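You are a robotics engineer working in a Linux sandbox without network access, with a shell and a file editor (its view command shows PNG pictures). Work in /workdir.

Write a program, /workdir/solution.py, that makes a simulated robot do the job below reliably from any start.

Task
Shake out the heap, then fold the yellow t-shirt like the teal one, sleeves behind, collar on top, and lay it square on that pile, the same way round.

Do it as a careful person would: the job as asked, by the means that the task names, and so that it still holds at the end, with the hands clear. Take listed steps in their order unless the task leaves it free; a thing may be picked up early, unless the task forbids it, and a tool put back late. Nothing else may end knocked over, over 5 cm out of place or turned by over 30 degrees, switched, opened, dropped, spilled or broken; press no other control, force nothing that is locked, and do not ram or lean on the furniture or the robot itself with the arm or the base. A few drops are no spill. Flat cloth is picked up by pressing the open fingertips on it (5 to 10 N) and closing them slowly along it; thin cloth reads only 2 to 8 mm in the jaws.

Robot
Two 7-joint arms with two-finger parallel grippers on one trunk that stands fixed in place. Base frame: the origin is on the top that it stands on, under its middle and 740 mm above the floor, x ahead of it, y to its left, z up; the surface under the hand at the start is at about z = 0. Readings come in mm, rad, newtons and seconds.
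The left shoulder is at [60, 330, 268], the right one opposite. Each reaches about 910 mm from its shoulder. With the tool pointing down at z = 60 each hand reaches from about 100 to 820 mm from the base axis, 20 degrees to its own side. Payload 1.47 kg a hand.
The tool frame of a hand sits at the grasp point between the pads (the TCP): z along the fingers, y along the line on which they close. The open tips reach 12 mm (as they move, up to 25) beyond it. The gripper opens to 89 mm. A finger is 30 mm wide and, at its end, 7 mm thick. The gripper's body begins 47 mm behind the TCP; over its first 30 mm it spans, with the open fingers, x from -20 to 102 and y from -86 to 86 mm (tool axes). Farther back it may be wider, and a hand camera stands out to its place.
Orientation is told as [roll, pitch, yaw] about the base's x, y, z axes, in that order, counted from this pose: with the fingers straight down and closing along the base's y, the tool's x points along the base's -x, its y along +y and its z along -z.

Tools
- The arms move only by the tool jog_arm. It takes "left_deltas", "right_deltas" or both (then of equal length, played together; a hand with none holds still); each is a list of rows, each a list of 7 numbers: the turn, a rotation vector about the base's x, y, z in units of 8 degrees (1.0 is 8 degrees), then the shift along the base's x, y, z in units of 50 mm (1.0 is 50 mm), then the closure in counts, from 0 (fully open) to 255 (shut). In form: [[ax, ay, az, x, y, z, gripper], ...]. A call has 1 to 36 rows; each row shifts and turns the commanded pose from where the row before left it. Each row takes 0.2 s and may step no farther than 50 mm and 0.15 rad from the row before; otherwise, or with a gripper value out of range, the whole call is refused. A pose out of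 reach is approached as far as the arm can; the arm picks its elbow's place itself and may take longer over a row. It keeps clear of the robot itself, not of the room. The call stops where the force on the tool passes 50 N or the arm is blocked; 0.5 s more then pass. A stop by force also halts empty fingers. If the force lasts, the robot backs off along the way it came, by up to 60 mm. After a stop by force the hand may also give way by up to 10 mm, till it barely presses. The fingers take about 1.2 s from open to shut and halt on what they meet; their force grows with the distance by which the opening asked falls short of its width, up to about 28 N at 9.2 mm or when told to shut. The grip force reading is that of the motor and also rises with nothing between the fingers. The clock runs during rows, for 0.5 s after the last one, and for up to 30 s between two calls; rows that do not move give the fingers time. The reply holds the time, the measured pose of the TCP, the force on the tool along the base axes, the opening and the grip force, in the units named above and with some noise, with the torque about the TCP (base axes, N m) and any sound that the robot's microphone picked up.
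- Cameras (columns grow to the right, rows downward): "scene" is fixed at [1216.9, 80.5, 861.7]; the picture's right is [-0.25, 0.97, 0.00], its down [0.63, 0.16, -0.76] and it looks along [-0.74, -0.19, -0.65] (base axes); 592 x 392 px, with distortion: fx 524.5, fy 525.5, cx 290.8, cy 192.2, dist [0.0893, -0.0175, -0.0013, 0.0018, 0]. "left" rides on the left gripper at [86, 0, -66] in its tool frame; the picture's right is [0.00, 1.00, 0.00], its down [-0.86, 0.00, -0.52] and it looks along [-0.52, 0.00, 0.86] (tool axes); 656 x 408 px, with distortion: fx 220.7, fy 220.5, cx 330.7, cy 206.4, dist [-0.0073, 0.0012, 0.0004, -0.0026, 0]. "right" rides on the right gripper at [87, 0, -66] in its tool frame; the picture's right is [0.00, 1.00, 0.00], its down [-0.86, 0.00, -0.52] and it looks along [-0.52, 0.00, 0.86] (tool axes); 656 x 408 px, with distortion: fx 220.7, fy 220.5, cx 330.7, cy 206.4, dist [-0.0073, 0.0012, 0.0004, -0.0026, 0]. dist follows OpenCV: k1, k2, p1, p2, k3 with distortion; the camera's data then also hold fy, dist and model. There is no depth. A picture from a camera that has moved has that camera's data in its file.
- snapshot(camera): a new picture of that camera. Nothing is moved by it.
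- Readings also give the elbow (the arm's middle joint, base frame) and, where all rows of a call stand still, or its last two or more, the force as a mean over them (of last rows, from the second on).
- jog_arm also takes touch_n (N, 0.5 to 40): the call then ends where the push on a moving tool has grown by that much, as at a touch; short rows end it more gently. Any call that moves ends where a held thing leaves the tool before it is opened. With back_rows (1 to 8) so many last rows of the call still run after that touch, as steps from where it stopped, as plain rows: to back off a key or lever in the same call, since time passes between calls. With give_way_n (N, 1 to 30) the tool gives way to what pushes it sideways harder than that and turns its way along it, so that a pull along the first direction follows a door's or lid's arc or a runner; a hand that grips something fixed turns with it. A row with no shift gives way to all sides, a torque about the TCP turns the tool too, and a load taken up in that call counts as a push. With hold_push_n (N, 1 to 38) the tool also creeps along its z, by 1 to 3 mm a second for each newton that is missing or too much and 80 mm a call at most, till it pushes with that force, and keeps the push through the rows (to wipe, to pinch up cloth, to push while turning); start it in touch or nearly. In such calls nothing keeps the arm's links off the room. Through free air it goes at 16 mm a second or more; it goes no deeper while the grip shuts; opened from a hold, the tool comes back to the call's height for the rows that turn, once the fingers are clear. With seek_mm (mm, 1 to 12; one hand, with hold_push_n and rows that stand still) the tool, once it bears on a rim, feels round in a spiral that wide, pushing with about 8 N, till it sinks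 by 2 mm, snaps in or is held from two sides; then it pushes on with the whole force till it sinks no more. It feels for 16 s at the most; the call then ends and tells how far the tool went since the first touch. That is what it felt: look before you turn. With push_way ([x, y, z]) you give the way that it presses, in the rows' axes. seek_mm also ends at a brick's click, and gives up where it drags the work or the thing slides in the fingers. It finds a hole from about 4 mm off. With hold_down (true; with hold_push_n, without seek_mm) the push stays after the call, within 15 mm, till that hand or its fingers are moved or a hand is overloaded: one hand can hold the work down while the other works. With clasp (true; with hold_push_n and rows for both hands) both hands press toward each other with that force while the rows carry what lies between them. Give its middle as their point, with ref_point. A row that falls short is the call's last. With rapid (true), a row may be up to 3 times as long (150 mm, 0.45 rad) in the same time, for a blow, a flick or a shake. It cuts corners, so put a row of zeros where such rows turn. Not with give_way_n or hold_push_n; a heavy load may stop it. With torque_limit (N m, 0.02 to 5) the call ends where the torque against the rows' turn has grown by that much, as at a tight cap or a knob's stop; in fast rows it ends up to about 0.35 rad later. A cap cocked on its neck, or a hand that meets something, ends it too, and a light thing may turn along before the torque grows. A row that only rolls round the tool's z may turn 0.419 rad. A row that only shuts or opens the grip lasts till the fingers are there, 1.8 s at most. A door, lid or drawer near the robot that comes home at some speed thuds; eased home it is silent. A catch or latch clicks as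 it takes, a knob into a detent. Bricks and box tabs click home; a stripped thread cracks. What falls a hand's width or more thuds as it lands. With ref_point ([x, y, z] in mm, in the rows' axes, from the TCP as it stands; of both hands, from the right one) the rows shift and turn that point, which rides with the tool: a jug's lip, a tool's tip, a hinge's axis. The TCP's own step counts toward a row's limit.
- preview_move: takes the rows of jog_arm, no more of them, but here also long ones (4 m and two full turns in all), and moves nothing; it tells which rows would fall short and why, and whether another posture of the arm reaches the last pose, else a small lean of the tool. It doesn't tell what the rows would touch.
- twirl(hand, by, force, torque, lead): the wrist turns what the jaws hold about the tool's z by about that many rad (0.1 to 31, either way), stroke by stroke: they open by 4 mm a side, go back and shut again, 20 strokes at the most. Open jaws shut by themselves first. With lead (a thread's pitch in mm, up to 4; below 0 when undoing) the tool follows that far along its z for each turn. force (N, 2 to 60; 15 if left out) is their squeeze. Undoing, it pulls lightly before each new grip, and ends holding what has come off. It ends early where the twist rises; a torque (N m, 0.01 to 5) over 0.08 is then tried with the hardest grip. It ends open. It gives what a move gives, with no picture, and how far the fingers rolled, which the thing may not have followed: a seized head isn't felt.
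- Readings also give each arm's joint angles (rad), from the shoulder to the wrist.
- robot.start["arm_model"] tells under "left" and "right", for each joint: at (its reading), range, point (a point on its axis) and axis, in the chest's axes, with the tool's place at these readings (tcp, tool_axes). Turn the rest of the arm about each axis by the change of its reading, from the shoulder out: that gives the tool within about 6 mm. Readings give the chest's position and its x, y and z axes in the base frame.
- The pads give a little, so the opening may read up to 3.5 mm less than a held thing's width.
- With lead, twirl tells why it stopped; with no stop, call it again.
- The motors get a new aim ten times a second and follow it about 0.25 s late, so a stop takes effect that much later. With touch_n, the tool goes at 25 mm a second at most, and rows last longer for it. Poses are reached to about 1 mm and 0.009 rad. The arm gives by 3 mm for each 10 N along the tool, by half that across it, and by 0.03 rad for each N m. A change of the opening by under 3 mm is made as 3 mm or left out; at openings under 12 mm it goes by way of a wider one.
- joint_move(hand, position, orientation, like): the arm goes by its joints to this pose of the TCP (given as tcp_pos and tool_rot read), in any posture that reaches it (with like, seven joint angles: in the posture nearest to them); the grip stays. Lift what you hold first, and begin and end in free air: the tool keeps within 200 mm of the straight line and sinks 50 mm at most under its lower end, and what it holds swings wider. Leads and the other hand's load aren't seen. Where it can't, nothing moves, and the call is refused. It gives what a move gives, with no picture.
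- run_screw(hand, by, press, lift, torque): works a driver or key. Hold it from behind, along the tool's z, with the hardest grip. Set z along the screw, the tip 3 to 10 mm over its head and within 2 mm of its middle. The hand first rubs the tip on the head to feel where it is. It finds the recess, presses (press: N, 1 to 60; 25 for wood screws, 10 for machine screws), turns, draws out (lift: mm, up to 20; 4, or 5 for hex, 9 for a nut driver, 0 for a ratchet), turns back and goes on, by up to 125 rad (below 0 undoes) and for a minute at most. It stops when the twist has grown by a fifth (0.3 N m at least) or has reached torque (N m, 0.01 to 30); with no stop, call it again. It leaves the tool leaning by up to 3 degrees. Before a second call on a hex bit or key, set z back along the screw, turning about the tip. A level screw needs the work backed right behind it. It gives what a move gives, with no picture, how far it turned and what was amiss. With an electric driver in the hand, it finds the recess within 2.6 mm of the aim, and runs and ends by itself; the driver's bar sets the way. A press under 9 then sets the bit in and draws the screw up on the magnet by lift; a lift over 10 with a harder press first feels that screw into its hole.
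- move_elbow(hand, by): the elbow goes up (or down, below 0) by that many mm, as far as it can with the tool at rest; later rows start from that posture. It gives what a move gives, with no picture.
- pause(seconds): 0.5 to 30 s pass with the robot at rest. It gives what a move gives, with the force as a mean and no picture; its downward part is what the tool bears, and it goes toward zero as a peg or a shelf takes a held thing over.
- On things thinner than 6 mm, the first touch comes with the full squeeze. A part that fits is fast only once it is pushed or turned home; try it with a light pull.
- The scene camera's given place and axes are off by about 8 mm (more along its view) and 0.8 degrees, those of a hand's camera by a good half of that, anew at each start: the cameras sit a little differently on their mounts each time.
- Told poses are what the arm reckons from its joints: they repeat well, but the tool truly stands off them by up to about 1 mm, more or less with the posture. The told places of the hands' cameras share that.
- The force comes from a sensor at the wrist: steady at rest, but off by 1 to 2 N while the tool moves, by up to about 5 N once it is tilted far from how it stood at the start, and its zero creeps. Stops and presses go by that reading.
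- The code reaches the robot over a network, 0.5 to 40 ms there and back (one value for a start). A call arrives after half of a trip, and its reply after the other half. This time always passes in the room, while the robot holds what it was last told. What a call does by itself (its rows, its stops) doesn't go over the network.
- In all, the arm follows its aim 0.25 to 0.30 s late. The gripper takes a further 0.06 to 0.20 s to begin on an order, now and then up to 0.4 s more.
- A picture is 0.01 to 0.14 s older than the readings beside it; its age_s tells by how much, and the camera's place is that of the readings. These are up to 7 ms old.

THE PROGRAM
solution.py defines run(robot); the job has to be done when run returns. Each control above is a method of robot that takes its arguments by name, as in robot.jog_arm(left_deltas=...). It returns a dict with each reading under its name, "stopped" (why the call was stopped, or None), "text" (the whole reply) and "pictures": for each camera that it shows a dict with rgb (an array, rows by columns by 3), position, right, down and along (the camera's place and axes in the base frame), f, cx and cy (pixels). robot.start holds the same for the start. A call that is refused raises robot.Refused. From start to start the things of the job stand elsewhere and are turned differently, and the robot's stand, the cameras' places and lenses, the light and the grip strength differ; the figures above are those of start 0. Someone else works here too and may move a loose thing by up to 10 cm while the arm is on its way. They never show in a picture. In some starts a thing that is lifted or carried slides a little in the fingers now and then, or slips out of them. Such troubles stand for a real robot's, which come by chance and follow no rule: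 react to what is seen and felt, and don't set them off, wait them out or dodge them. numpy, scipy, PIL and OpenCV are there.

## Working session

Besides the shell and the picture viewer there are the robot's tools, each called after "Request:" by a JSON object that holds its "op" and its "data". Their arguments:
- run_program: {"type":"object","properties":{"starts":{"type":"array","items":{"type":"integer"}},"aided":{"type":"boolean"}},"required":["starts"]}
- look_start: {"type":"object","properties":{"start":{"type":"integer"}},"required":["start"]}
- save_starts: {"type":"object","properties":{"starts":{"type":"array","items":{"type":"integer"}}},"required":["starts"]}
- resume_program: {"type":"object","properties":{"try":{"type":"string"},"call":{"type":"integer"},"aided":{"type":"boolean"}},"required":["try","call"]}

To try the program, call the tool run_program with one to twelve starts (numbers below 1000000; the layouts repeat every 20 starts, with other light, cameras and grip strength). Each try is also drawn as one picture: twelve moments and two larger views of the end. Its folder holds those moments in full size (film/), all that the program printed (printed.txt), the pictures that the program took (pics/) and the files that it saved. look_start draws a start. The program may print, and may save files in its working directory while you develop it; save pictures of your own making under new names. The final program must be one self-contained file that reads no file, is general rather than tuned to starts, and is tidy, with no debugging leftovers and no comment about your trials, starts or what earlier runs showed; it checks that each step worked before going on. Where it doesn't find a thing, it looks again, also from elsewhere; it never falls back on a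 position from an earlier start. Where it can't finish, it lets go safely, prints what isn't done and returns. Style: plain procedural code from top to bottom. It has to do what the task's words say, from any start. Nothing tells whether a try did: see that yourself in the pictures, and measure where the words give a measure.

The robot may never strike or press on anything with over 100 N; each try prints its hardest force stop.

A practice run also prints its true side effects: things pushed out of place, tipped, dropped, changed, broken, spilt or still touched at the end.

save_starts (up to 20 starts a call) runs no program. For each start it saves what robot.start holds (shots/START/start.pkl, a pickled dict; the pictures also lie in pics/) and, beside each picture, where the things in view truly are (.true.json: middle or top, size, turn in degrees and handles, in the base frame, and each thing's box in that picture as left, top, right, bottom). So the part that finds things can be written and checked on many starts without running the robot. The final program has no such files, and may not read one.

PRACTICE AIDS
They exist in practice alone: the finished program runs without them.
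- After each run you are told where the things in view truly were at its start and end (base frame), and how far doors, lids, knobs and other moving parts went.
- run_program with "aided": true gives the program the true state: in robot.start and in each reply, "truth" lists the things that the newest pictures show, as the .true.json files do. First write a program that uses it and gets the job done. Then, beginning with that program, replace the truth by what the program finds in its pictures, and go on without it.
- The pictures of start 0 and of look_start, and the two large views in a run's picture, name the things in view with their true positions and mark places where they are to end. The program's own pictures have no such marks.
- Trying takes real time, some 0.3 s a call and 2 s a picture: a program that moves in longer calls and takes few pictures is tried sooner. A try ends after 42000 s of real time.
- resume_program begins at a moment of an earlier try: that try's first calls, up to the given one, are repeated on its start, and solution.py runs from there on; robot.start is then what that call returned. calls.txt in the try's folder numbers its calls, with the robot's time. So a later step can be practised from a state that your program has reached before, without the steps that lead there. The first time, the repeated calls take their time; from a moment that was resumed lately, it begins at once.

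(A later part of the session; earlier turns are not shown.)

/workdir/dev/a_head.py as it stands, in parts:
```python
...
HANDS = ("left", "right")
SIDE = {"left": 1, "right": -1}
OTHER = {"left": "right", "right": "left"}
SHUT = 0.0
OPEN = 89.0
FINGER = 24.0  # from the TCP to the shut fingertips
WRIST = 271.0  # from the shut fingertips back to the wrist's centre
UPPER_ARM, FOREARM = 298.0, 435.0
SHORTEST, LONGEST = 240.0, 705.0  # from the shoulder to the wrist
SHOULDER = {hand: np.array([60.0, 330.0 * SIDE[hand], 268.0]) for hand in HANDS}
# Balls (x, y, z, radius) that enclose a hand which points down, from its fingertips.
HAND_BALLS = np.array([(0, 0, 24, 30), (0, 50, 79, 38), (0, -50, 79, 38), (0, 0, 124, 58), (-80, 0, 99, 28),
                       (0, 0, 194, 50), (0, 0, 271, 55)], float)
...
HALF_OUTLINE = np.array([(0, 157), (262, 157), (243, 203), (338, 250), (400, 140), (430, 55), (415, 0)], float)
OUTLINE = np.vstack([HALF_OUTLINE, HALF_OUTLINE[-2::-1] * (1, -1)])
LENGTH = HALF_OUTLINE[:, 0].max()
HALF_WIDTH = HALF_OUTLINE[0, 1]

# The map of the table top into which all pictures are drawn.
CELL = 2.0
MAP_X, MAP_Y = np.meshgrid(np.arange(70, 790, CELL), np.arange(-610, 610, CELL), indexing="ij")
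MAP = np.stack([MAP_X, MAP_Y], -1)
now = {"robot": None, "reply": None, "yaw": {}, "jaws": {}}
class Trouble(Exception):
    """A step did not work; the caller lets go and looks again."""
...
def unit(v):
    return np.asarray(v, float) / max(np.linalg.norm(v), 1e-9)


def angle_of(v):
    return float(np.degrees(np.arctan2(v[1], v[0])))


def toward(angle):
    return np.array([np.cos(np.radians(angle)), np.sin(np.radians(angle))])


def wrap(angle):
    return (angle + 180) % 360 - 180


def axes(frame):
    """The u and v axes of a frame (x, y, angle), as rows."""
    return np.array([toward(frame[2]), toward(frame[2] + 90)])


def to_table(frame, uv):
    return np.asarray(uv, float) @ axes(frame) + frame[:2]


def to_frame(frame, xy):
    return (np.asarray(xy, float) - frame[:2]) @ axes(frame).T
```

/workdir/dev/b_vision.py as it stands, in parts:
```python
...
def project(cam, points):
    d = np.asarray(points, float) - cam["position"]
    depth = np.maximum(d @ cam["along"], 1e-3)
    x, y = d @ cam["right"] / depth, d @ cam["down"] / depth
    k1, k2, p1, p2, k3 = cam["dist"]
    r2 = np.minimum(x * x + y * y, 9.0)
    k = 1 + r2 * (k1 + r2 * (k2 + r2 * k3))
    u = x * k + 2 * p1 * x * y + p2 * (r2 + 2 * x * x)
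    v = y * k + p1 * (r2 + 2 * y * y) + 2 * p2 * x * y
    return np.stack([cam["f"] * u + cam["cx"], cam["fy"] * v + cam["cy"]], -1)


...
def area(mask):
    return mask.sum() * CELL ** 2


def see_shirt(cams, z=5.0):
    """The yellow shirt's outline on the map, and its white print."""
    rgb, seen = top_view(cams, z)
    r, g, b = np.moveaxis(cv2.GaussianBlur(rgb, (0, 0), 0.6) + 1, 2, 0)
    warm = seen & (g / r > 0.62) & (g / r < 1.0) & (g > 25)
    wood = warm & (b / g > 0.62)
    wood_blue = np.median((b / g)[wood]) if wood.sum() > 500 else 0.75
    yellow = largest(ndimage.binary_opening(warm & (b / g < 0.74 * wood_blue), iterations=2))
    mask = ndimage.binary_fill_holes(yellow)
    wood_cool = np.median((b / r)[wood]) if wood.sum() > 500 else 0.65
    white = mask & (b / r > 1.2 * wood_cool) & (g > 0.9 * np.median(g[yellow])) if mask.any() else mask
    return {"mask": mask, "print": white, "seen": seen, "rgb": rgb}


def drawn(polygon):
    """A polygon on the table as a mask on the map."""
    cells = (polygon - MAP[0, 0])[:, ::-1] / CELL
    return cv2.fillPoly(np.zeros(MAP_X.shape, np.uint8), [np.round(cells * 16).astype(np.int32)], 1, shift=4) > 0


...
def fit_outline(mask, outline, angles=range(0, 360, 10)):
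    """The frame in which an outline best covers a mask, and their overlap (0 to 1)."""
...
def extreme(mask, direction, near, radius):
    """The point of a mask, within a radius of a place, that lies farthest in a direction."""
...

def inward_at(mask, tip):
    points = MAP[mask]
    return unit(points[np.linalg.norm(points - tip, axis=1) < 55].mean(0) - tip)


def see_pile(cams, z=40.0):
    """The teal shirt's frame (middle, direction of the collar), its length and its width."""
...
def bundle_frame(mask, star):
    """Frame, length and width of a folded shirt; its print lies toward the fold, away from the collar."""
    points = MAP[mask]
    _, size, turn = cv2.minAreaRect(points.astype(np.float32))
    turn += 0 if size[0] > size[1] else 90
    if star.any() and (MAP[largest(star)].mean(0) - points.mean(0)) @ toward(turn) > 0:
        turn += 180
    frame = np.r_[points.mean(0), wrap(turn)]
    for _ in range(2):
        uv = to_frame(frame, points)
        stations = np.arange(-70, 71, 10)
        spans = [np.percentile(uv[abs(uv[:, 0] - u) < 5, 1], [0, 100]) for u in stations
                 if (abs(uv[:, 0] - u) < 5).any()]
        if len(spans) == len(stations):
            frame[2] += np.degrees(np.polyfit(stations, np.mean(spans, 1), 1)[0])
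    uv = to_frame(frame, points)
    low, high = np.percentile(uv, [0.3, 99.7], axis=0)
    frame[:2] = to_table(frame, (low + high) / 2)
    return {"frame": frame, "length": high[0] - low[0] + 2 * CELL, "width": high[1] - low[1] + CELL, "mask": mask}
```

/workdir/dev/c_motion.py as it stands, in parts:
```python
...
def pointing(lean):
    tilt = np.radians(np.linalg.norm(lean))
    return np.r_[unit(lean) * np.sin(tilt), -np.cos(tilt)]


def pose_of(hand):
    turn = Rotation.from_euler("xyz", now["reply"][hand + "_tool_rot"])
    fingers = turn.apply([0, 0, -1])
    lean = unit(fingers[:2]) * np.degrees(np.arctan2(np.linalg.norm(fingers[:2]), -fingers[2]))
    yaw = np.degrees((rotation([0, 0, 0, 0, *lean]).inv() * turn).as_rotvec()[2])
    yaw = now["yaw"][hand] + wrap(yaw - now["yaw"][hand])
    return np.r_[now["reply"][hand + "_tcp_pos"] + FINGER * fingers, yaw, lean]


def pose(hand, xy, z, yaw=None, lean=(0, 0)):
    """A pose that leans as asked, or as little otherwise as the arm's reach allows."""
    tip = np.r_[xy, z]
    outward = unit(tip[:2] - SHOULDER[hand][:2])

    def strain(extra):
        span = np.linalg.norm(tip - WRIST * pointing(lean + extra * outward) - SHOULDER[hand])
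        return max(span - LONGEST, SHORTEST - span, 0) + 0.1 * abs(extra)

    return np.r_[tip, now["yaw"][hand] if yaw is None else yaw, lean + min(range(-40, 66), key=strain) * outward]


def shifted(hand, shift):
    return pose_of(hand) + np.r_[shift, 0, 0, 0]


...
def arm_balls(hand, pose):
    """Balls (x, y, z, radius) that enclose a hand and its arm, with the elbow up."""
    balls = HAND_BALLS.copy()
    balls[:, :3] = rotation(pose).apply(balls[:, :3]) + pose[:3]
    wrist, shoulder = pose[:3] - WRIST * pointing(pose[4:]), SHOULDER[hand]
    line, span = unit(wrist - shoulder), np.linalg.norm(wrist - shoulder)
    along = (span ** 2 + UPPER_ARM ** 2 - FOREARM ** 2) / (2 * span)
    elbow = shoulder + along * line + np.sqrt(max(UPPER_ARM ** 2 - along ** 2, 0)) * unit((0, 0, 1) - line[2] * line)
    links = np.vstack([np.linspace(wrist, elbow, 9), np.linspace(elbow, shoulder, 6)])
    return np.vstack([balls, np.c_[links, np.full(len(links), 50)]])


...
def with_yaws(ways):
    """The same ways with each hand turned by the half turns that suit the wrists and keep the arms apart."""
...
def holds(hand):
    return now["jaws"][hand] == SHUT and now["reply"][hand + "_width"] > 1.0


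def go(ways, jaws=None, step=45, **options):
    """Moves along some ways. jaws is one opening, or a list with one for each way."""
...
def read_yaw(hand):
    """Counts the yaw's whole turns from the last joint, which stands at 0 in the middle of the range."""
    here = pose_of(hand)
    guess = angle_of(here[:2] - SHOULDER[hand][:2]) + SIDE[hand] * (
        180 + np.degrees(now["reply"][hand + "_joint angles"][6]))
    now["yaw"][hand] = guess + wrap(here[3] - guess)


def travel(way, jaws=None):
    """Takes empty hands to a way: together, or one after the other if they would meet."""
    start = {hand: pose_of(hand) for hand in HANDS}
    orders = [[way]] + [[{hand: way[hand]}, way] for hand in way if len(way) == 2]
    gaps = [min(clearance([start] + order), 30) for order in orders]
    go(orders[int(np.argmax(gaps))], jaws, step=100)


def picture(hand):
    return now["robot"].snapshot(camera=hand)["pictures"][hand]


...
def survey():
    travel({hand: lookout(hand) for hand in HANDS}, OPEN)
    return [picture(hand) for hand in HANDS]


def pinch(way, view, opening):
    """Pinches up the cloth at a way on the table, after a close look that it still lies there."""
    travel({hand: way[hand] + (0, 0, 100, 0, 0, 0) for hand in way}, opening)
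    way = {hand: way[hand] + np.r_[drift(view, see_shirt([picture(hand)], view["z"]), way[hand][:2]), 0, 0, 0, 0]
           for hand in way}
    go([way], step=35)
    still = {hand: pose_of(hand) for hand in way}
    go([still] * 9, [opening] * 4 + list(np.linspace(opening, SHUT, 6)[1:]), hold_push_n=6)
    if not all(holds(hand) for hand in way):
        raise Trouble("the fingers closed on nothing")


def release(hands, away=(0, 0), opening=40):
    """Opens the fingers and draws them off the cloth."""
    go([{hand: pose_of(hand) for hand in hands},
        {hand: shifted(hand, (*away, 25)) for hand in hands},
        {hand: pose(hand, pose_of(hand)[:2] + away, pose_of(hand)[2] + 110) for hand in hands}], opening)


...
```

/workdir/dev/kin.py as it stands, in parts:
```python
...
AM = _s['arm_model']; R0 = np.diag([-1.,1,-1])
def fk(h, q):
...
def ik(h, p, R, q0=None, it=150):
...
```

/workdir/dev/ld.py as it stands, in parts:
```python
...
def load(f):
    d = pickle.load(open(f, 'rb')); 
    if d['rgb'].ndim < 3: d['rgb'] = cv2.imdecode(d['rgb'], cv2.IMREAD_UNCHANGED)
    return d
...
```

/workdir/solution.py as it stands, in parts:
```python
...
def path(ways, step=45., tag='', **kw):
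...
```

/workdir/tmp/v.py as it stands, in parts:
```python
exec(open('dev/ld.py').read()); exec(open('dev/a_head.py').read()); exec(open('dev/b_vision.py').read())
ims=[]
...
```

```bash
cd /workdir; python3 - <<'EOF'
s=open('dev/a_head.py').read()
s=s.replace('''WRIST = 271.0  # from the shut fingertips back to the wrist's centre
UPPER_ARM, FOREARM = 298.0, 435.0
SHORTEST, LONGEST = 240.0, 705.0  # from the shoulder to the wrist
''','''WRIST_BACK, WRIST_ASIDE = 271.0, 76.0  # from the shut fingertips to the wrist's centre
UPPER_ARM, FOREARM = 298.0, 351.0
SHORTEST, LONGEST = 155.0, 636.0  # from the shoulder to the wrist's centre
''')
open('dev/a_head.py','w').write(s)
s=open('dev/c_motion.py').read()
s=s.replace('''def pose(hand, xy, z''','''def wrist_at(hand, tip, lean):
    fingers, outward = pointing(lean), np.r_[tip[:2] - SHOULDER[hand][:2], 0]
    return tip - WRIST_BACK * fingers - WRIST_ASIDE * unit(outward - (outward @ fingers) * fingers)


def pose(hand, xy, z''')
s=s.replace("tip - WRIST * pointing(lean + extra * outward) - SHOULDER[hand]","wrist_at(hand, tip, lean + extra * outward) - SHOULDER[hand]")
s=s.replace("pose[:3] - WRIST * pointing(pose[4:]), SHOULDER[hand]","wrist_at(hand, pose[:3], pose[4:]), SHOULDER[hand]")
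s=s.replace("np.linspace(wrist, elbow, 9)","np.linspace(wrist, elbow, 8)")
open('dev/c_motion.py','w').write(s)
s=open('dev/b_vision.py').read()
s=s.replace('''    return {"mask": mask, "print": white, "seen": seen, "rgb": rgb}
''','''    others = ndimage.binary_opening(seen & (b > 1.3 * r), iterations=3)
    return {"mask": mask, "print": white, "others": others, "seen": seen, "z": z, "cams": cams}


def drift(view, close, spot):
    """How far the cloth round a spot lies, in a close view, from where an earlier view shows it."""
    window = close["seen"] & view["seen"] & (np.linalg.norm(MAP - spot, axis=2) < 80)
    rows, columns = np.nonzero(window)
    before = np.pad(view["mask"], 12)

    def mismatch(shift):
        return np.mean(before[rows + 12 - shift[0], columns + 12 - shift[1]] != close["mask"][window])

    if len(rows) < 500:
        return np.zeros(2)
    best = min(itertools.product(range(-12, 13), repeat=2), key=lambda s: mismatch(s) + 0.003 * np.hypot(*s))
    if mismatch(best) > 0.15:
        raise Trouble("the cloth is not where it was")
    return CELL * np.array(best)
''')
s=s.replace('''def inward_at(mask, tip):
    points = MAP[mask]
    return unit(points[np.linalg.norm(points - tip, axis=1) < 55].mean(0) - tip)
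''','''def inside(mask, tip, depth):
    """The place that lies some way into the cloth from one of its tips."""
    points = MAP[mask]
    return tip + depth * unit(points[np.linalg.norm(points - tip, axis=1) < 55].mean(0) - tip)


def spans(mask, frame, stations):
    """The least and the greatest v of a mask at some values of u."""
    uv = to_frame(frame, MAP[mask])
    cuts = [uv[abs(uv[:, 0] - u) < 5, 1] for u in stations]
    return np.array([(cut.min(), cut.max()) if len(cut) else (0, 0) for cut in cuts])
''')
s=s.replace('''    for _ in range(2):
        uv = to_frame(frame, points)
        stations = np.arange(-70, 71, 10)
        spans = [np.percentile(uv[abs(uv[:, 0] - u) < 5, 1], [0, 100]) for u in stations
                 if (abs(uv[:, 0] - u) < 5).any()]
        if len(spans) == len(stations):
            frame[2] += np.degrees(np.polyfit(stations, np.mean(spans, 1), 1)[0])
''','''    stations = np.arange(-70, 71, 10)
    frame[2] += np.degrees(np.polyfit(stations, spans(mask, frame, stations).mean(1), 1)[0])
''')
open('dev/b_vision.py','w').write(s)
EOF
cat > dev/d_task.py <<'EOF'


# ---------------------------------------------------------------- shaking out

def look(z=5.0):
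    """A view of the whole shirt; if it isn't in sight, the hands look again from farther out."""
    cams = survey()
    if area(see_shirt(cams, z)["mask"]) < 8000:
        travel({hand: pose(hand, (430, 300 * SIDE[hand]), 425, 30 * SIDE[hand]) for hand in HANDS})
        cams += [picture(hand) for hand in HANDS]
    view = see_shirt(cams, z)
    if area(view["mask"]) < 8000:
        raise Trouble("the yellow shirt is not in sight")
    return view


def free_lane(view):
    """The y at which the spread shirt keeps clearest of the other things."""
    taken = ndimage.binary_dilation(view["others"], iterations=12)
    return min(range(-80, 121, 5),
               key=lambda y: area(taken & drawn(to_table((HEM_X, y, 180), OUTLINE))) + 10 * abs(y - 20))


def drag_out(hand):
    """Lifts the shirt in one hand, shakes it and lays it out lengthwise. Gives the end that was held."""
    side, other = SIDE[hand], OTHER[hand]
    end = np.array([280, 170 * side])
    go([{hand: shifted(hand, (0, 0, 120)), other: pose(other, (290, -330 * side), 330, -60 * side)}])
    go([{hand: pose(hand, (590, -110 * side), 470, 60 * side)}], step=70)
    shake([hand])
    go([{hand: pose(hand, end, 30)}])
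    release([hand])
    return end


def lift_heap():
    """Takes the top of the heap in the nearer hand and drags the shirt out."""
    view = look(40.0)
    for _ in range(3):
        spot = MAP[view["mask"]][np.argmax(ndimage.distance_transform_edt(view["mask"])[view["mask"]])]
        hand = "left" if spot[1] > -60 else "right"
        travel({hand: pose(hand, spot, 170, 20 * SIDE[hand]),
                OTHER[hand]: pose(OTHER[hand], (290, -330 * SIDE[hand]), 330, -60 * SIDE[hand])}, 45)
        view = see_shirt([picture(hand)], 40.0)
        if view["mask"][np.linalg.norm(MAP - spot, axis=2) < 25].all():
            break
        if area(view["mask"]) < 8000:
            view = look(40.0)
    for z in (48, 22):
        go([{hand: pose(hand, spot, z)}], 45)
        go([{hand: pose_of(hand)}], SHUT)
        if holds(hand):
            return drag_out(hand)
    pinch({hand: pose(hand, spot, 8)}, look(), 50)
    return drag_out(hand)


def pair(middle, z, across, gap):
    """Both hands on a line, closing at right angles to it. across points from the right hand to the left."""
    return {hand: pose(hand, middle + SIDE[hand] * gap / 2 * toward(across), z, across) for hand in HANDS}


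def spread(view, spots, start, end, height, longest):
    """Takes the shirt at two spots, stretches and shakes it, and lays it down from start to end.

    The first spot is for the left hand. Gives the places where the hands let go.
    """
    start, end = np.array(start, float), np.array(end, float)
    way_out = unit(end - start)
    across, gap = 90 + wrap(angle_of(spots[0] - spots[1]) - 90), np.linalg.norm(spots[0] - spots[1])
    middle, goal = (spots[0] + spots[1]) / 2, angle_of(way_out) % 180 + (90 if abs(way_out[0]) > 0.7 else -90)
    goal = 90 if abs(way_out[0]) > 0.7 else 0
    held_gap = np.clip(gap, 245, 420)
    lift = [pair(middle + part * (start - middle), 110 + np.sqrt(part) * (height - 110),
                 across + part * (goal - across), gap + min(4 * part, 1) * (held_gap - gap))
            for part in np.linspace(0, 1, 5)]
    ways = with_yaws([pair(middle, 8, across, gap)] + lift + [pair(end, 15, goal, held_gap)])
    pinch(ways[0], view, 45)
    go(ways[1:-1])
    go([{hand: pose(hand, start + SIDE[hand] * longest / 2 * toward(goal), height) for hand in HANDS}],
       step=5, touch_n=2.5)
    half = {hand: pose_of(hand)[:2] - start - 5 * SIDE[hand] * toward(goal) for hand in HANDS}
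    go([{hand: pose(hand, start + half[hand], height) for hand in HANDS}])
    shake(HANDS)
    go([{hand: pose(hand, end + half[hand] - 90 * way_out, 60) for hand in HANDS},
        {hand: pose(hand, end + half[hand], 14) for hand in HANDS}], step=40)
    release(HANDS, 15 * way_out)
    return [end + half[hand] for hand in HANDS]


def spread_by_next_tip(view, ends, proven):
    """Spreads the shirt from the tip that sticks out farthest and one of the ends last held.

    Gives the ends now held, the new tip first. Only the first proven ends are known to be corners.
    """
    mask, lane = view["mask"], free_lane(view)
    points = MAP[mask]
    line = unit(ends[-1] - ends[0])
    along = (points - ends[0]) @ line
    length = np.linalg.norm(ends[-1] - ends[0])
    depth = np.linalg.norm(points - ends[0] - np.clip(along, 0, length)[:, None] * line, axis=1)
    score = depth + 0.2 * abs(np.clip(along, 0, length) - length / 2)
    tip = inside(mask, points[score > score.max() - 3].mean(0), 24)
    kept = []
    for end in ends:
        nearest = points[np.argmin(np.linalg.norm(points - end, axis=1))]
        kept.append(inside(mask, extreme(mask, end - points.mean(0), nearest, 70), 24))
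    for other in sorted(kept[:proven], key=lambda spot: np.linalg.norm(spot - tip)) + kept[proven:]:
        if np.linalg.norm(other - tip) > 215:
            order = 1 if tip[1] > other[1] else -1
            return spread(view, [tip, other][::order], (680, lane), (280, lane), 410, 600)[::order]
    hand = "left" if tip[1] > 0 else "right"
    pinch(with_yaws([{hand: pose(hand, tip, 8, angle_of(tip - points.mean(0)) + 90)}])[0], view, 45)
    return [drag_out(hand)]


def spread_by_hem(view, frame):
    """Spreads the shirt from its hem: face down with the collar to the robot, or halfway round to that."""
    mask, lane = view["mask"], free_lane(view)
    spots = []
    for side in (1, -1):
        corner = extreme(mask, (-1, side) @ axes(frame), to_table(frame, (0, side * HALF_WIDTH)), 130)
        spots.append(inside(mask, corner, 30))
    if not face_up(view):
        spots.reverse()
    if abs(wrap(angle_of(spots[0] - spots[1]) - 90)) < 112:
        spread(view, spots, (150, lane), (HEM_X - 15, lane), 440, 330)
    else:
        spread(view, spots[::-1], (385, -270), (385, 175), 440, 330)


def face_up(view):
    return area(view["print"]) > 300


def shake_out():
    """Gets the shirt to lie open and face down, with its collar to the robot. Gives that view and its frame."""
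    ends, proven, hem_lays = [], 0, 0
    for _ in range(14):
        view = look()
        frame, fit = fit_outline(view["mask"], OUTLINE)
        ready = not face_up(view) and abs(wrap(frame[2] - 180)) < 15 and abs(frame[0] - HEM_X) < 50
        if ready and fit > 0.88 - 0.03 * hem_lays:
            return view, frame
        if fit > 0.62:
            spread_by_hem(view, frame)
            ends, proven, hem_lays = [], 0, hem_lays + ready
        elif ends:
            ends, proven = spread_by_next_tip(view, ends, max(proven, 1)), min(proven + 1, 2)
        else:
            ends = [lift_heap()]
    raise Trouble("the shirt does not lie open")


# ---------------------------------------------------------------- folding

def fold_over(view, spots, line_point, inward, opening, end_lean):
    """Pinches the cloth at a spot for each hand and folds it over a line, in the direction inward."""
    ways = []
    for turn in np.radians([0, 25, 55, 90, 125, 155, 180]):
        way = {}
        for hand, spot in spots.items():
            radius = (line_point - spot) @ inward
            way[hand] = pose(hand, spot + radius * (1 - np.cos(turn)) * inward,
                             8 + 12 * turn / np.pi + 0.7 * radius * np.sin(turn), angle_of(inward) + 90,
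                             -end_lean * turn / np.pi * inward)
        ways.append(way)
    ways = with_yaws(ways)
    pinch(ways[0], view, opening)
    go(ways[1:], step=30)
    release(HANDS, 12 * inward, 30)


def fold_side(view, frame, side, line):
    """Folds a side of the shirt, with its sleeve, onto the back along v = side * line."""
    mask = view["mask"]
    sleeve = extreme(mask, (0.3, side) @ axes(frame), to_table(frame, (310, side * 230)), 120)
    corner = extreme(mask, (-1, side) @ axes(frame), to_table(frame, (0, side * HALF_WIDTH)), 80)
    inward = -side * axes(frame)[1]
    far_hand = "left" if inward[1] < 0 else "right"
    spots = {far_hand: corner + 24 * axes(frame)[0] + 17 * inward, OTHER[far_hand]: inside(mask, sleeve, 26)}
    fold_over(view, spots, to_table(frame, (0, side * line)), inward, 32, 25)


def fold_hem(view, frame, length):
    """Folds the hem up to the collar, so that the folded shirt has the given length."""
    uv = to_frame(frame, MAP[view["mask"]])
    top = np.percentile(uv[:, 0], 99.8)
    low, high = np.median(spans(view["mask"], frame, np.arange(20, 61, 10)), axis=0)
    half_gap = max((high - low) / 2 - 22, 68)
    spots = {}
    for hand in HANDS:
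        v = (low + high) / 2 - SIDE[hand] * half_gap
        spots[hand] = to_table(frame, (uv[abs(uv[:, 1] - v) < 15, 0].min() + 18, v))
    fold_over(view, spots, to_table(frame, (top - length + 4, 0)), axes(frame)[0], 45, 25)


def fold(view, frame, pile):
    """Folds both sides in and the hem up, to the size of the pile's shirts."""
    width, length = pile["width"] + 6, pile["length"] + 12
    fold_side(view, frame, -1, width / 2)
    view = look()
    fold_side(view, frame, 1, width / 2)
    view = look(10.0)
    fold_hem(view, frame, length)


# ---------------------------------------------------------------- stacking

def find_pile():
    """The teal shirt, from a look straight at it; it is sought from the lookouts first."""
    pile = see_pile(survey())
    if pile is None:
        raise Trouble("the teal shirt is not in sight")
    spot = pile["frame"][:2] - (40, 0)
    travel({"right": pose("right", spot, 300, -30)})
    return see_pile([picture("right")]) or pile


def see_bundle(view, heading):
    """The folded shirt, with its frame turned to the collar, whose rough direction is known."""
    bundle = bundle_frame(view["mask"], view["print"] & False)
    frame = bundle["frame"]
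    frame[2] += 180 * (abs(wrap(frame[2] - heading)) > 90)
    return bundle


def stack(heading):
    """Takes the folded shirt by its fold, turns it face up and lays it on the pile."""
    pile = find_pile()
    view = look(15.0)
    bundle = see_bundle(view, heading)
    frame, goal = bundle["frame"], pile["frame"]
    hang = bundle["length"] - 15
    spot = to_table(frame, (-bundle["length"] / 2 + 12, 0))
    yaw = frame[2] + 90
    turned = yaw + (goal[2] - frame[2]) % 360 - 360 * ((goal[2] - frame[2]) % 360 < 180) - 180
    turned = yaw + wrap(goal[2] - frame[2]) - 180

    def over_pile(u, z):
        return {"right": pose("right", to_table(goal, (u, 0)), PILE_TOP + z, turned)}

    fold_u = -bundle["length"] / 2 + 10
    ways = with_yaws([{"right": pose("right", spot, 14, yaw)},
                      {"right": pose("right", spot + 60 * toward(frame[2]), 130, yaw)},
                      {"right": pose("right", spot + 90 * toward(frame[2]), hang + 90, yaw)},
                      over_pile(fold_u + hang + 50, hang + 50),
                      over_pile(fold_u + hang + 50, hang - 15),
                      over_pile(fold_u + hang - 10, hang - 35),
                      over_pile(fold_u + 50, 45),
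                      over_pile(fold_u, 12)])
    travel({"left": pose("left", (290, 330), 330, 60), "right": ways[0]["right"] + (0, 0, 100, 0, 0, 0)}, 60)
    pinch(ways[0], view, 60)
    go(ways[1:4])
    go(ways[4:], step=30)
    release(["right"], -15 * toward(goal[2]), 45)
    find_pile_done(pile)


def find_pile_done(pile):
    travel({"right": pose("right", pile["frame"][:2] - (40, 0), 300, -30)}, OPEN)
    see_shirt([picture("right")], 60.0)


def let_go():
    """Lowers whatever is held to the table, opens the fingers and lifts the hands."""
    holding = [hand for hand in HANDS if holds(hand)]
    try:
        if holding:
            go([{hand: pose(hand, pose_of(hand)[:2], 60) for hand in holding}])
    except Trouble:
        pass
    try:
        release(HANDS)
    except Trouble:
        pass


def run(robot):
    now.update(robot=robot, reply=robot.start, yaw={hand: 0.0 for hand in HANDS}, jaws={hand: OPEN for hand in HANDS})
    for hand in ("right", "left"):
        now["reply"] = robot.joint_move(hand=hand, position=[290, 130 * SIDE[hand], 450], orientation=[0, 0, 0],
                                        like=[0.72, -0.3, 0, 1.75, 0, 1.65, -2.42])
    for _ in range(3):
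        try:
            pile = see_pile(survey())
            view, frame = shake_out()
            fold(view, frame, pile)
            stack(frame[2])
            survey()
            return
        except Trouble as trouble:
            print("Starting over:", trouble)
            let_go()
    print("Not done: the yellow shirt does not lie folded on the pile.")
EOF
python3 - <<'EOF'
s=open('/workdir/dev/a_head.py').read()
s=s.replace('''HALF_WIDTH = HALF_OUTLINE[0, 1]
''','''HALF_WIDTH = HALF_OUTLINE[0, 1]
HEM_X = 630.0  # where the hem lies for folding
PILE_TOP = 42.0
''')
open('/workdir/dev/a_head.py','w').write(s)
EOF
cat > dev/z_dev.py <<'EOF'


# ================================================================ development hooks
import os, re, pickle, time, sys, traceback
D = {'calls': 0, 'n': 0, 't0': time.time(), 'truth': None, 'limit': 1e9}
def log(*a):
    with open('log.txt', 'a') as f: print(*a, file=f)
def start_no(): return int(re.search(r'start(\d+)', os.getcwd()).group(1))
class TimeUp(Exception): pass
def _chain():
    f = sys._getframe(); names = []
    while f:
        n = f.f_code.co_name
        if n in _NAMES and n not in ('go', 'run', 'picture'): names.append(n)
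        f = f.f_back
    return '.'.join(names[::-1][-3:])
def _keep_truth(r):
    for t in r.get('truth') or []:
        if 'yellow' in t['name']: D['truth'] = t
def _short(v):
    if isinstance(v, np.ndarray): return np.round(v, 1).tolist() if v.size < 30 else '#'
    if isinstance(v, dict): return {k: _short(x) for k, x in v.items() if k not in ('cams', 'mask', 'print', 'seen', 'others')}
    if isinstance(v, (list, tuple)): return [_short(x) for x in v]
    if isinstance(v, (float, np.floating)): return round(float(v), 3)
    return v
class Proxy:
    def __init__(s, robot): s.robot = robot; s.start = robot.start; s.Refused = robot.Refused
    def __getattr__(s, name):
        def call(**kw):
            if now['reply'] and now['reply']['time_s'] > D['limit']: raise TimeUp()
            r = getattr(s.robot, name)(**kw); D['calls'] += 1; _keep_truth(r); tag = _chain()
            if name == 'snapshot':
                c = kw['camera']; p = r['pictures'][c]; D['n'] += 1
                m = {k: (np.array(p[k]) if k in ('position', 'right', 'down', 'along', 'dist') else p[k]) for k in p}
                m['rgb'] = cv2.imencode('.png', np.array(p['rgb']))[1]; m['truth'] = r.get('truth'); m['tag'] = tag; m['call'] = D['calls']; m['t'] = now['reply']['time_s']
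                pickle.dump(m, open(f"s{D['n']:03d}_{tag.split('.')[-1]}_{c}.pkl", 'wb'))
                t = D['truth']
                log(f"#{D['calls']} [{tag}] PIC s{D['n']:03d} {c}" + (f"\n    T {np.array(t['own_corners']).astype(int).tolist()} neck {t['neck']} open {t['lies_open']} top {t['top_z']}" if t and 'own_corners' in t else ''))
                return r
            out = f"#{D['calls']} [{tag}] t={r['time_s']:.1f} real={time.time()-D['t0']:.0f} stop={(r['stopped'] or 'None')[:60]}"
            for h in HANDS:
                out += f"\n    {h[0]} {r[h+'_tcp_pos']} {np.degrees(r[h+'_tool_rot']).round(0)} F{r[h+'_contact_force']} w={r[h+'_width']} g={r[h+'_grip_force']}"
            for l in r['text'].split('\n'):
                if l and not re.match(r'(time_s|left_|right_|chest|truth|left joints allow|right joints allow|stopped in row \d+ \(\w+ hand\): the force on the tool changed)', l): out += '\n    TEXT ' + l
            log(out); return r
        return call
_NAMES = {k for k, v in list(globals().items()) if callable(v) and getattr(v, '__code__', None) is not None and not k.startswith('_')} - {'log', 'start_no'}
def _watch(name, args=False):
    f = globals()[name]
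    def g(*a, **k):
        if args: log('    CALL', name, _short([x for x in a if not (isinstance(x, dict) and 'cams' in x)]))
        try: r = f(*a, **k)
        except Trouble as e: log('    TROUBLE in', name, e); raise
        if not args: log('    RET', name, _short(r))
        return r
    globals()[name] = g
for _n in ('fit_outline', 'drift', 'free_lane', 'face_up', 'see_pile', 'see_bundle'): _watch(_n)
for _n in ('spread', 'fold_over', 'lift_heap', 'drag_out', 'stack', 'let_go', 'spread_by_hem', 'spread_by_next_tip'): _watch(_n, True)
_shake = shake
def shake(hands):
    _shake(hands); now['robot'].snapshot(camera='scene')
_release = release
def release(hands, *a, **k):
    if re.search('fold|stack', _chain()): now['robot'].snapshot(camera='scene')
    _release(hands, *a, **k)
_run = run
def run(robot):
    variant(start_no())
    try: _run(Proxy(robot))
    except TimeUp: log('    TIME UP')
    except Exception: log(traceback.format_exc()); print(traceback.format_exc()[-300:])
EOF
cat > dev/y_var.py <<'EOF'
def variant(n):
    D['limit'] = 250
EOF
cat > dev/build.sh <<'EOF'
#!/bin/sh
cd /workdir
if [ "$1" = final ]; then cat dev/a_head.py dev/b_vision.py dev/c_motion.py dev/d_task.py > solution.py
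else cat dev/a_head.py dev/b_vision.py dev/c_motion.py dev/d_task.py dev/z_dev.py dev/y_var.py > solution.py; fi
EOF
chmod +x dev/build.sh; dev/build.sh
cat > dev/mock.py <<'EOF'
"""Kinematic stand-in for the robot: catches coding slips and poses out of reach. Cloth states are scripted."""
import sys, os, pickle, numpy as np, cv2, json, copy
sys.path.insert(0, '/workdir/dev')
from kin import *
class Refused(Exception): pass
class Mock:
    Refused = Refused
    def __init__(s, n, g):
        s.start = pickle.load(open(f'/workdir/shots/{n}/start.pkl', 'rb')); s.g = g
        s.things = json.load(open(f'/workdir/shots/{n}/pics/000_scene.true.json'))['things']
        s.r = {k: v for k, v in s.start.items() if k != 'pictures'}
        s.q = {h: np.array(s.r[h + '_joint angles']) for h in ('left', 'right')}
        s.shape = []; s.star = None; s.z = 5; s.taut = 270; s.least = 1e9
    def set(s, h, p, R):
        s.r[h + '_tcp_pos'] = p.round(1).tolist(); s.r[h + '_tool_rot'] = R.as_euler('xyz').round(4).tolist(); s.r[h + '_joint angles'] = s.q[h].round(3).tolist()
    def joint_move(s, hand, position, orientation, like):
        s.r = dict(s.r, text='', stopped=None); R = Rot.from_euler('xyz', orientation); p = np.array(position, float)
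        s.q[hand] = ik(hand, p, R, like)[0]; s.set(hand, p, R); return s.r
    def jog_arm(s, left_deltas=None, right_deltas=None, rapid=False, **kw):
        r = s.r = dict(s.r, stopped=None); rows = {h: v for h, v in (('left', left_deltas), ('right', right_deltas)) if v}
        n = len(next(iter(rows.values()))); assert all(len(v) == n for v in rows.values()) and 1 <= n <= 36; json.dumps(rows)
        worst = {h: (0, 0) for h in rows}; gap = 1e9
        for i in range(n):
            for h in rows:
                w = np.array(rows[h][i]); k = 3 if rapid else 1
                assert np.linalg.norm(w[3:6]) <= k + 1e-6 and np.radians(np.linalg.norm(w[:3]) * 8) <= .15 * k + 1e-6 and 0 <= w[6] <= 255, w
                p = np.array(r[h + '_tcp_pos']) + w[3:6] * 50; R = Rot.from_rotvec(np.radians(w[:3] * 8)) * Rot.from_euler('xyz', r[h + '_tool_rot'])
                q = s.q[h].copy(); q[2] *= .8
                s.q[h], e, a = ik(h, p, R, q, 40)
                if e + a * 3 > worst[h][0] + worst[h][1] * 3: worst[h] = (round(e), round(a), p.round(), R.as_euler('xyz', degrees=True).round(), s.q[h].round(2))
                s.set(h, p, R); r[h + '_width'] = max(4, 89 * (1 - w[6] / 255))
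            b = []
            for h in ('left', 'right'):
                P, M, pts, _ = fk(h, s.q[h]); B = s.g['HAND_BALLS'].copy(); B[:, :3] = (B[:, :3] - (0, 0, 24)) @ R0 @ M.T + P
                L = np.vstack([np.linspace(pts[5], pts[3], 8), np.linspace(pts[3], pts[1], 6)]); b.append(np.vstack([B, np.c_[L, np.full(14, 50)]]))
            gap = min(gap, (np.linalg.norm(b[0][:, None, :3] - b[1][:, :3], axis=2) - b[0][:, None, 3] - b[1][:, 3]).min())
            if 'touch_n' in kw and len(rows) == 2 and np.linalg.norm(np.subtract(r['left_tcp_pos'], r['right_tcp_pos'])) > s.taut: r['stopped'] = 'touch'; break
        for h in rows:
            if worst[h][0] > 2 or worst[h][1] > 1: print('  REACH', s.g['_chain'](), h, worst[h])
        if gap < 15: print('  CLOSE', s.g['_chain'](), round(gap), r['left_tcp_pos'], r['right_tcp_pos'])
        r['time_s'] += n * .2 + .5; r['text'] = ''; r['pictures'] = {}
        return r
    def snapshot(s, camera):
        cam = dict(s.start['pictures'][camera])
        if camera != 'scene':
            M = Rot.from_euler('xyz', s.r[camera + '_tool_rot']).as_matrix() @ R0
            cam.update(position=np.array(s.r[camera + '_tcp_pos']) + M @ (86, 0, -66), right=M @ (0, 1, 0), down=M @ (-.856, 0, -.517), along=M @ (-.517, 0, .856))
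            im = np.full((408, 656, 3), (200, 175, 135), np.uint8)
            def fill(poly, z, col):
                poly = np.vstack([np.linspace(a, b, 8) for a, b in zip(poly, np.roll(poly, -1, 0))]); P = np.c_[poly, np.full(len(poly), z)]
                P = P[(P - cam['position']) @ cam['along'] > 40]
                if len(P) > 2: cv2.fillPoly(im, [s.g['project'](cam, P).astype(np.int32)], col)
            sq = np.array([(-1, -1), (1, -1), (1, 1), (-1, 1.)])
            fill(sq * (140, 158) + (560, 382), 10, (70, 95, 150))
            for t in s.things:
                if 'teal' in t['name']:
                    F = np.r_[t['centre'][:2], t['yaw'] + 90]
                    fill(s.g['to_table'](F, sq * (104, 87)), 40, (40, 110, 105)); fill(s.g['to_table'](F, sq * 20 - (25, 0)), 40, (220, 220, 220))
            if len(s.shape): fill(s.shape, s.z, (185, 150, 45))
            if s.star is not None: fill(sq * 20 + s.star, s.z, (225, 225, 220))
            cam['rgb'] = im
        return dict(s.r, pictures={camera: cam})
def setup(n):
    d = f'/workdir/tmp/mock_start{n}'; os.system(f'rm -rf {d}'); os.makedirs(d); os.chdir(d)
    g = {}; exec(open('/workdir/solution.py').read(), g); m = Mock(n, g); g['variant'](n); g['D']['limit'] = 1e9
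    H = g['HANDS']; g['now'].update(robot=g['Proxy'](m), reply=m.start, yaw={h: 0. for h in H}, jaws={h: 89. for h in H})
    for h in H: g['now']['reply'] = m.joint_move(h, [290, 130 * g['SIDE'][h], 450], [0, 0, 0], [.72, -.3, 0, 1.75, 0, 1.65, -2.42])
    return g, m
if __name__ == '__main__':
    n = int(sys.argv[1]); g, m = setup(n); globals().update({k: g[k] for k in g if k not in ('Refused', 'm', 'g')})
    sq = np.array([(-1, -1), (1, -1), (1, 1), (-1, 1.)])
    def step(name, f):
        t = m.r['time_s']
        try: r = f()
        except Trouble as e: print('  TROUBLE', e); r = None; let_go()
        print(name, round(m.r['time_s'] - t, 1), 's'); return r
    m.shape = sq * 90 + (550, 0); m.z = 40; ends = [step('heap', lift_heap)]; m.z = 5
    m.shape = np.array([(265, 180), (400, 150), (520, -70), (330, 20.)]); m.taut = 420
    ends = step('tip1', lambda: spread_by_next_tip(look(), ends, 1))
    m.shape = np.array([(260, 240), (450, 100), (470, -90), (260, -200.)]); m.taut = 520
    ends = step('tip2', lambda: spread_by_next_tip(look(), ends, 2)); m.taut = 270
    for F, up in (((630, 20, 180), 0), ((630, 20, 180), 1), ((385, 190, -90), 0), ((385, 190, -90), 1), ((420, -160, 90), 0), ((420, -160, 80), 1), ((260, 20, 0), 0), ((260, 20, 0), 1), ((450, 180, -110), 0), ((450, 180, -110), 1)):
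        F = np.array(F, float); m.shape = to_table(F, OUTLINE); m.star = to_table(F, (300, 0)) if up else None
        def f():
            v = look(); spread_by_hem(v, fit_outline(v['mask'], OUTLINE)[0])
        step(f'hem {F} {up}', f)
    F = np.array([630, 25, 182.]); m.star = None; m.shape = to_table(F, OUTLINE)
    step('side', lambda: fold_side(look(), F, -1, 90)); step('side', lambda: fold_side(look(), F, 1, 90))
    m.shape = to_table(F, sq * (215, 90) + (215, 0)); step('hem', lambda: fold_hem(look(), F, 220))
    m.shape = to_table(F, sq * (110, 90) + (320, 0)); m.z = 15; step('stack', lambda: stack(F[2]))
EOF
time python3 dev/mock.py 0
```

```text
heap 13.1 s
tip1 24.6 s
tip2 24.2 s
hem [630.  20. 180.] 0 20.2 s
  CLOSE spread.release.release 9 [521.8, 189.8, 148.1] [248.3, 190.7, 148.7]
hem [630.  20. 180.] 1 20.8 s
hem [385. 190. -90.] 0 24.4 s
hem [385. 190. -90.] 1 21.8 s
hem [ 420. -160.   90.] 0 22.8 s
hem [ 420. -160.   80.] 1 22.0 s
  CLOSE spread.release.release 9 [522.3, 190.1, 148.1] [248.2, 190.3, 148.7]
hem [260.  20.   0.] 0 21.0 s
hem [260.  20.   0.] 1 21.0 s
hem [ 450.  180. -110.] 0 22.0 s
  TROUBLE the hands have no room there
hem [ 450.  180. -110.] 1 2.8 s
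  TROUBLE the hands have no room there
side 2.2 s
  TROUBLE the hands have no room there
side 2.2 s
hem 16.4 s
  TROUBLE the hands have no room there
stack 9.6 s
real	0m28.028s
user	0m26.217s
sys	0m2.096s
```

```bash
cd /workdir; cat > tmp/t.py <<'EOF'
import sys; sys.path.insert(0,'/workdir/dev')
from mock import *
g,m=setup(0)
F = np.array([630, 25, 182.]); m.shape = g['to_table'](F, g['OUTLINE'])
def wy(ways):
    for w in ways: print({h:w[h].round().tolist() for h in w})
    import itertools
    for hv in itertools.product(range(-3,4),repeat=2):
        t=[{h:w[h]+np.array([0,0,0,180*n,0,0]) for h,n in zip(w,hv)} for w in ways]
        mg=min(g['wrist_margin'](h,w[h]) for w in t for h in w)
        if mg>0: print({h:t[0][h][3].round() for h in t[0]},round(mg),[round(g['clearance']([w])) for w in t])
    raise g['Trouble']()
g['with_yaws']=wy
for s in (-1,1):
    try: g['fold_side'](g['look'](),F,s,90)
    except g['Trouble']: pass
EOF
python3 tmp/t.py
```

```text
{'left': [595.0, 162.0, 8.0, 2.0, 0.0, 0.0], 'right': [292.0, 235.0, 8.0, 2.0, 0.0, 0.0]}
{'left': [595.0, 157.0, 24.0, 2.0, -0.0, 3.0], 'right': [292.0, 223.0, 49.0, 2.0, -0.0, 3.0]}
{'left': [596.0, 141.0, 39.0, 2.0, -0.0, 8.0], 'right': [294.0, 179.0, 87.0, 2.0, -0.0, 8.0]}
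{'left': [597.0, 114.0, 48.0, 2.0, -0.0, 12.0], 'right': [296.0, 103.0, 106.0, 2.0, -0.0, 12.0]}
{'left': [598.0, 86.0, 44.0, 2.0, -1.0, 17.0], 'right': [299.0, 28.0, 92.0, 2.0, -1.0, 17.0]}
{'left': [598.0, 70.0, 33.0, 2.0, -1.0, 22.0], 'right': [301.0, -16.0, 57.0, 2.0, -1.0, 22.0]}
{'left': [598.0, 66.0, 20.0, 2.0, -1.0, 25.0], 'right': [301.0, -29.0, 20.0, 2.0, -1.0, 25.0]}
{'left': np.float64(2.0), 'right': np.float64(-178.0)} 19 [36, 10, 1, 40, 92, 106, 108]
{'left': np.float64(2.0), 'right': np.float64(2.0)} 19 [36, 10, 1, 40, 92, 124, 135]
{'left': np.float64(182.0), 'right': np.float64(-178.0)} 114 [36, 10, 1, 40, 92, 124, 135]
{'left': np.float64(182.0), 'right': np.float64(2.0)} 49 [36, 10, 1, 40, 92, 124, 135]
{'right': [607.0, -114.0, 8.0, 182.0, 0.0, 0.0], 'left': [307.0, -209.0, 8.0, 182.0, 0.0, -0.0]}
{'right': [607.0, -110.0, 24.0, 182.0, 0.0, -3.0], 'left': [307.0, -197.0, 49.0, 182.0, 0.0, -3.0]}
{'right': [606.0, -94.0, 39.0, 182.0, 0.0, -8.0], 'left': [305.0, -153.0, 88.0, 182.0, 0.0, -8.0]}
{'right': [605.0, -66.0, 48.0, 182.0, 0.0, -12.0], 'left': [303.0, -76.0, 107.0, 182.0, 0.0, -12.0]}
{'right': [604.0, -38.0, 44.0, 182.0, 1.0, -17.0], 'left': [300.0, -0.0, 93.0, 182.0, 1.0, -17.0]}
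{'right': [604.0, -22.0, 33.0, 182.0, 1.0, -22.0], 'left': [299.0, 44.0, 58.0, 182.0, 1.0, -22.0]}
{'right': [604.0, -18.0, 20.0, 182.0, 1.0, -25.0], 'left': [298.0, 56.0, 20.0, 182.0, 1.0, -25.0]}
{'right': np.float64(-178.0), 'left': np.float64(2.0)} 51 [27, 1, -6, 37, 91, 123, 133]
{'right': np.float64(-178.0), 'left': np.float64(182.0)} 113 [27, 1, -6, 37, 91, 123, 133]
{'right': np.float64(2.0), 'left': np.float64(2.0)} 20 [27, 1, -6, 37, 91, 123, 133]
{'right': np.float64(2.0), 'left': np.float64(182.0)} 20 [27, 1, -6, 37, 91, 108, 110]
```

```bash
cd /workdir; python3 - <<'EOF'
s=open('dev/d_task.py').read()
s=s.replace("-end_lean * turn / np.pi * inward)","-end_lean * min(1.3 * turn, 1) * inward)")
s=s.replace('''    turned = yaw + (goal[2] - frame[2]) % 360 - 360 * ((goal[2] - frame[2]) % 360 < 180) - 180
''','')
s=s.replace('''    fold_u = -bundle''','''    travel({"left": pose("left", (290, 330), 330, 60)})
    fold_u = -bundle''')
s=s.replace('''    travel({"left": pose("left", (290, 330), 330, 60), "right": ways[0]["right"] + (0, 0, 100, 0, 0, 0)}, 60)
''','')
s=s.replace('''    middle, goal = (spots[0] + spots[1]) / 2, angle_of(way_out) % 180 + (90 if abs(way_out[0]) > 0.7 else -90)
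    goal = 90 if abs(way_out[0]) > 0.7 else 0
''','''    middle, goal = (spots[0] + spots[1]) / 2, 90 if abs(way_out[0]) > 0.7 else 0
''')
s=s.replace("(385, -270), (385, 175)","(395, -280), (395, 160)")
s=s.replace("- 90)) < 112:","- 90)) < 106:")
open('dev/d_task.py','w').write(s)
EOF
dev/build.sh; time python3 dev/mock.py 0; python3 dev/mock.py 6 | tail -3;  python3 dev/mock.py 3 | tail -3
```

```text
heap 13.1 s
tip1 24.6 s
tip2 24.2 s
hem [630.  20. 180.] 0 20.2 s
  CLOSE spread.release.release 11 [531.9, 175.1, 148.1] [258.2, 174.9, 148.5]
hem [630.  20. 180.] 1 20.6 s
hem [385. 190. -90.] 0 24.6 s
hem [385. 190. -90.] 1 21.8 s
hem [ 420. -160.   90.] 0 22.8 s
hem [ 420. -160.   80.] 1 22.0 s
  CLOSE spread.release.release 12 [532.1, 175.0, 148.1] [258.0, 174.4, 148.5]
hem [260.  20.   0.] 0 20.8 s
hem [260.  20.   0.] 1 21.0 s
hem [ 450.  180. -110.] 0 22.0 s
  CLOSE spread.release.release 12 [532.4, 174.7, 148.1] [257.5, 174.7, 148.5]
hem [ 450.  180. -110.] 1 23.8 s
  CLOSE fold_over.pinch.travel -15 [595.0, 161.9, 131.9] [292.1, 235.7, 131.8]
  CLOSE fold_side.fold_over.pinch 6 [595.0, 161.9, 32.0] [291.8, 235.4, 31.9]
  CLOSE fold_side.fold_over 15 [598.8, 55.6, 41.9] [301.4, -39.2, 42.0]
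side 13.2 s
  TROUBLE the hands have no room there
side 2.8 s
hem 16.4 s
stack 29.9 s
side 2.8 s
hem 16.4 s
stack 30.1 s
side 2.8 s
hem 16.4 s
stack 30.3 s
real	0m24.727s
user	0m23.091s
sys	0m2.087s
```

```bash
cd /workdir; python3 - <<'EOF'
import sys; sys.path.insert(0,'/workdir/dev')
from kin import *
P,M,pts,axs=fk('left',AM['left']['at']); a=axs[4]; d=pts[3]-pts[5]; print(a.round(2), (pts[5]+a*(d@a)-pts[3]).round(), (d@a).round())
s=open('dev/c_motion.py').read()
s=s.replace('''    links = np.vstack([np.linspace(wrist, elbow, 8), np.linspace(elbow, shoulder, 6)])
''','''    forearm = unit(elbow - wrist)
    knee = elbow + FOREARM_ASIDE * unit(elbow - shoulder - ((elbow - shoulder) @ forearm) * forearm)
    links = np.vstack([np.linspace(wrist, knee, 8), np.linspace(elbow, shoulder, 6)])
''')
s=s.replace("way[hand] + (0, 0, 100, 0, 0, 0) for hand in way}, opening","way[hand] + (0, 0, 55, 0, 0, 0) for hand in way}, opening")
s=s.replace("pose_of(hand)[2] + 110)","pose_of(hand)[2] + 70)")
open('dev/c_motion.py','w').write(s)
s=open('dev/a_head.py').read()
s=s.replace("UPPER_ARM, FOREARM = 298.0, 351.0","UPPER_ARM, FOREARM, FOREARM_ASIDE = 298.0, 351.0, 70.0")
open('dev/a_head.py','w').write(s)
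s=open('dev/mock.py').read()
s=s.replace("P, M, pts, _ = fk","P, M, pts, ax = fk").replace("np.linspace(pts[5], pts[3], 8)","np.linspace(pts[5], pts[5] + ax[4] * ((pts[3] - pts[5]) @ ax[4]), 8)")
open('dev/mock.py','w').write(s)
EOF
dev/build.sh; time python3 dev/mock.py 0
```

```text
[-0.78  0.53  0.33] [ 21. -14.  73.] 343.0
heap 13.1 s
tip1 24.2 s
tip2 23.8 s
hem [630.  20. 180.] 0 19.8 s
hem [630.  20. 180.] 1 20.2 s
hem [385. 190. -90.] 0 24.6 s
hem [385. 190. -90.] 1 22.4 s
hem [ 420. -160.   90.] 0 22.6 s
hem [ 420. -160.   80.] 1 21.6 s
hem [260.  20.   0.] 0 20.4 s
hem [260.  20.   0.] 1 20.8 s
hem [ 450.  180. -110.] 0 21.8 s
hem [ 450.  180. -110.] 1 23.6 s
side 14.4 s
  CLOSE fold_over.pinch.travel -3 [307.2, -209.3, 87.2] [606.9, -114.0, 86.8]
side 12.2 s
hem 16.8 s
stack 29.5 s
real	0m26.505s
user	0m24.764s
sys	0m2.180s
```

```bash
cd /workdir; python3 - <<'EOF'
s=open('dev/z_dev.py').read()
s=s.replace(""" g={r[h+'_grip_force']}\"""",""" g={r[h+'_grip_force']} q={r[h+'_joint angles']}\"""")
open('dev/z_dev.py','w').write(s)
EOF
sed -i 's/250/235/' dev/y_var.py; dev/build.sh; python3 dev/mock.py 4 | tail -3; grep -c . solution.py
```

```text
side 12.2 s
hem 16.8 s
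stack 28.7 s
631
```

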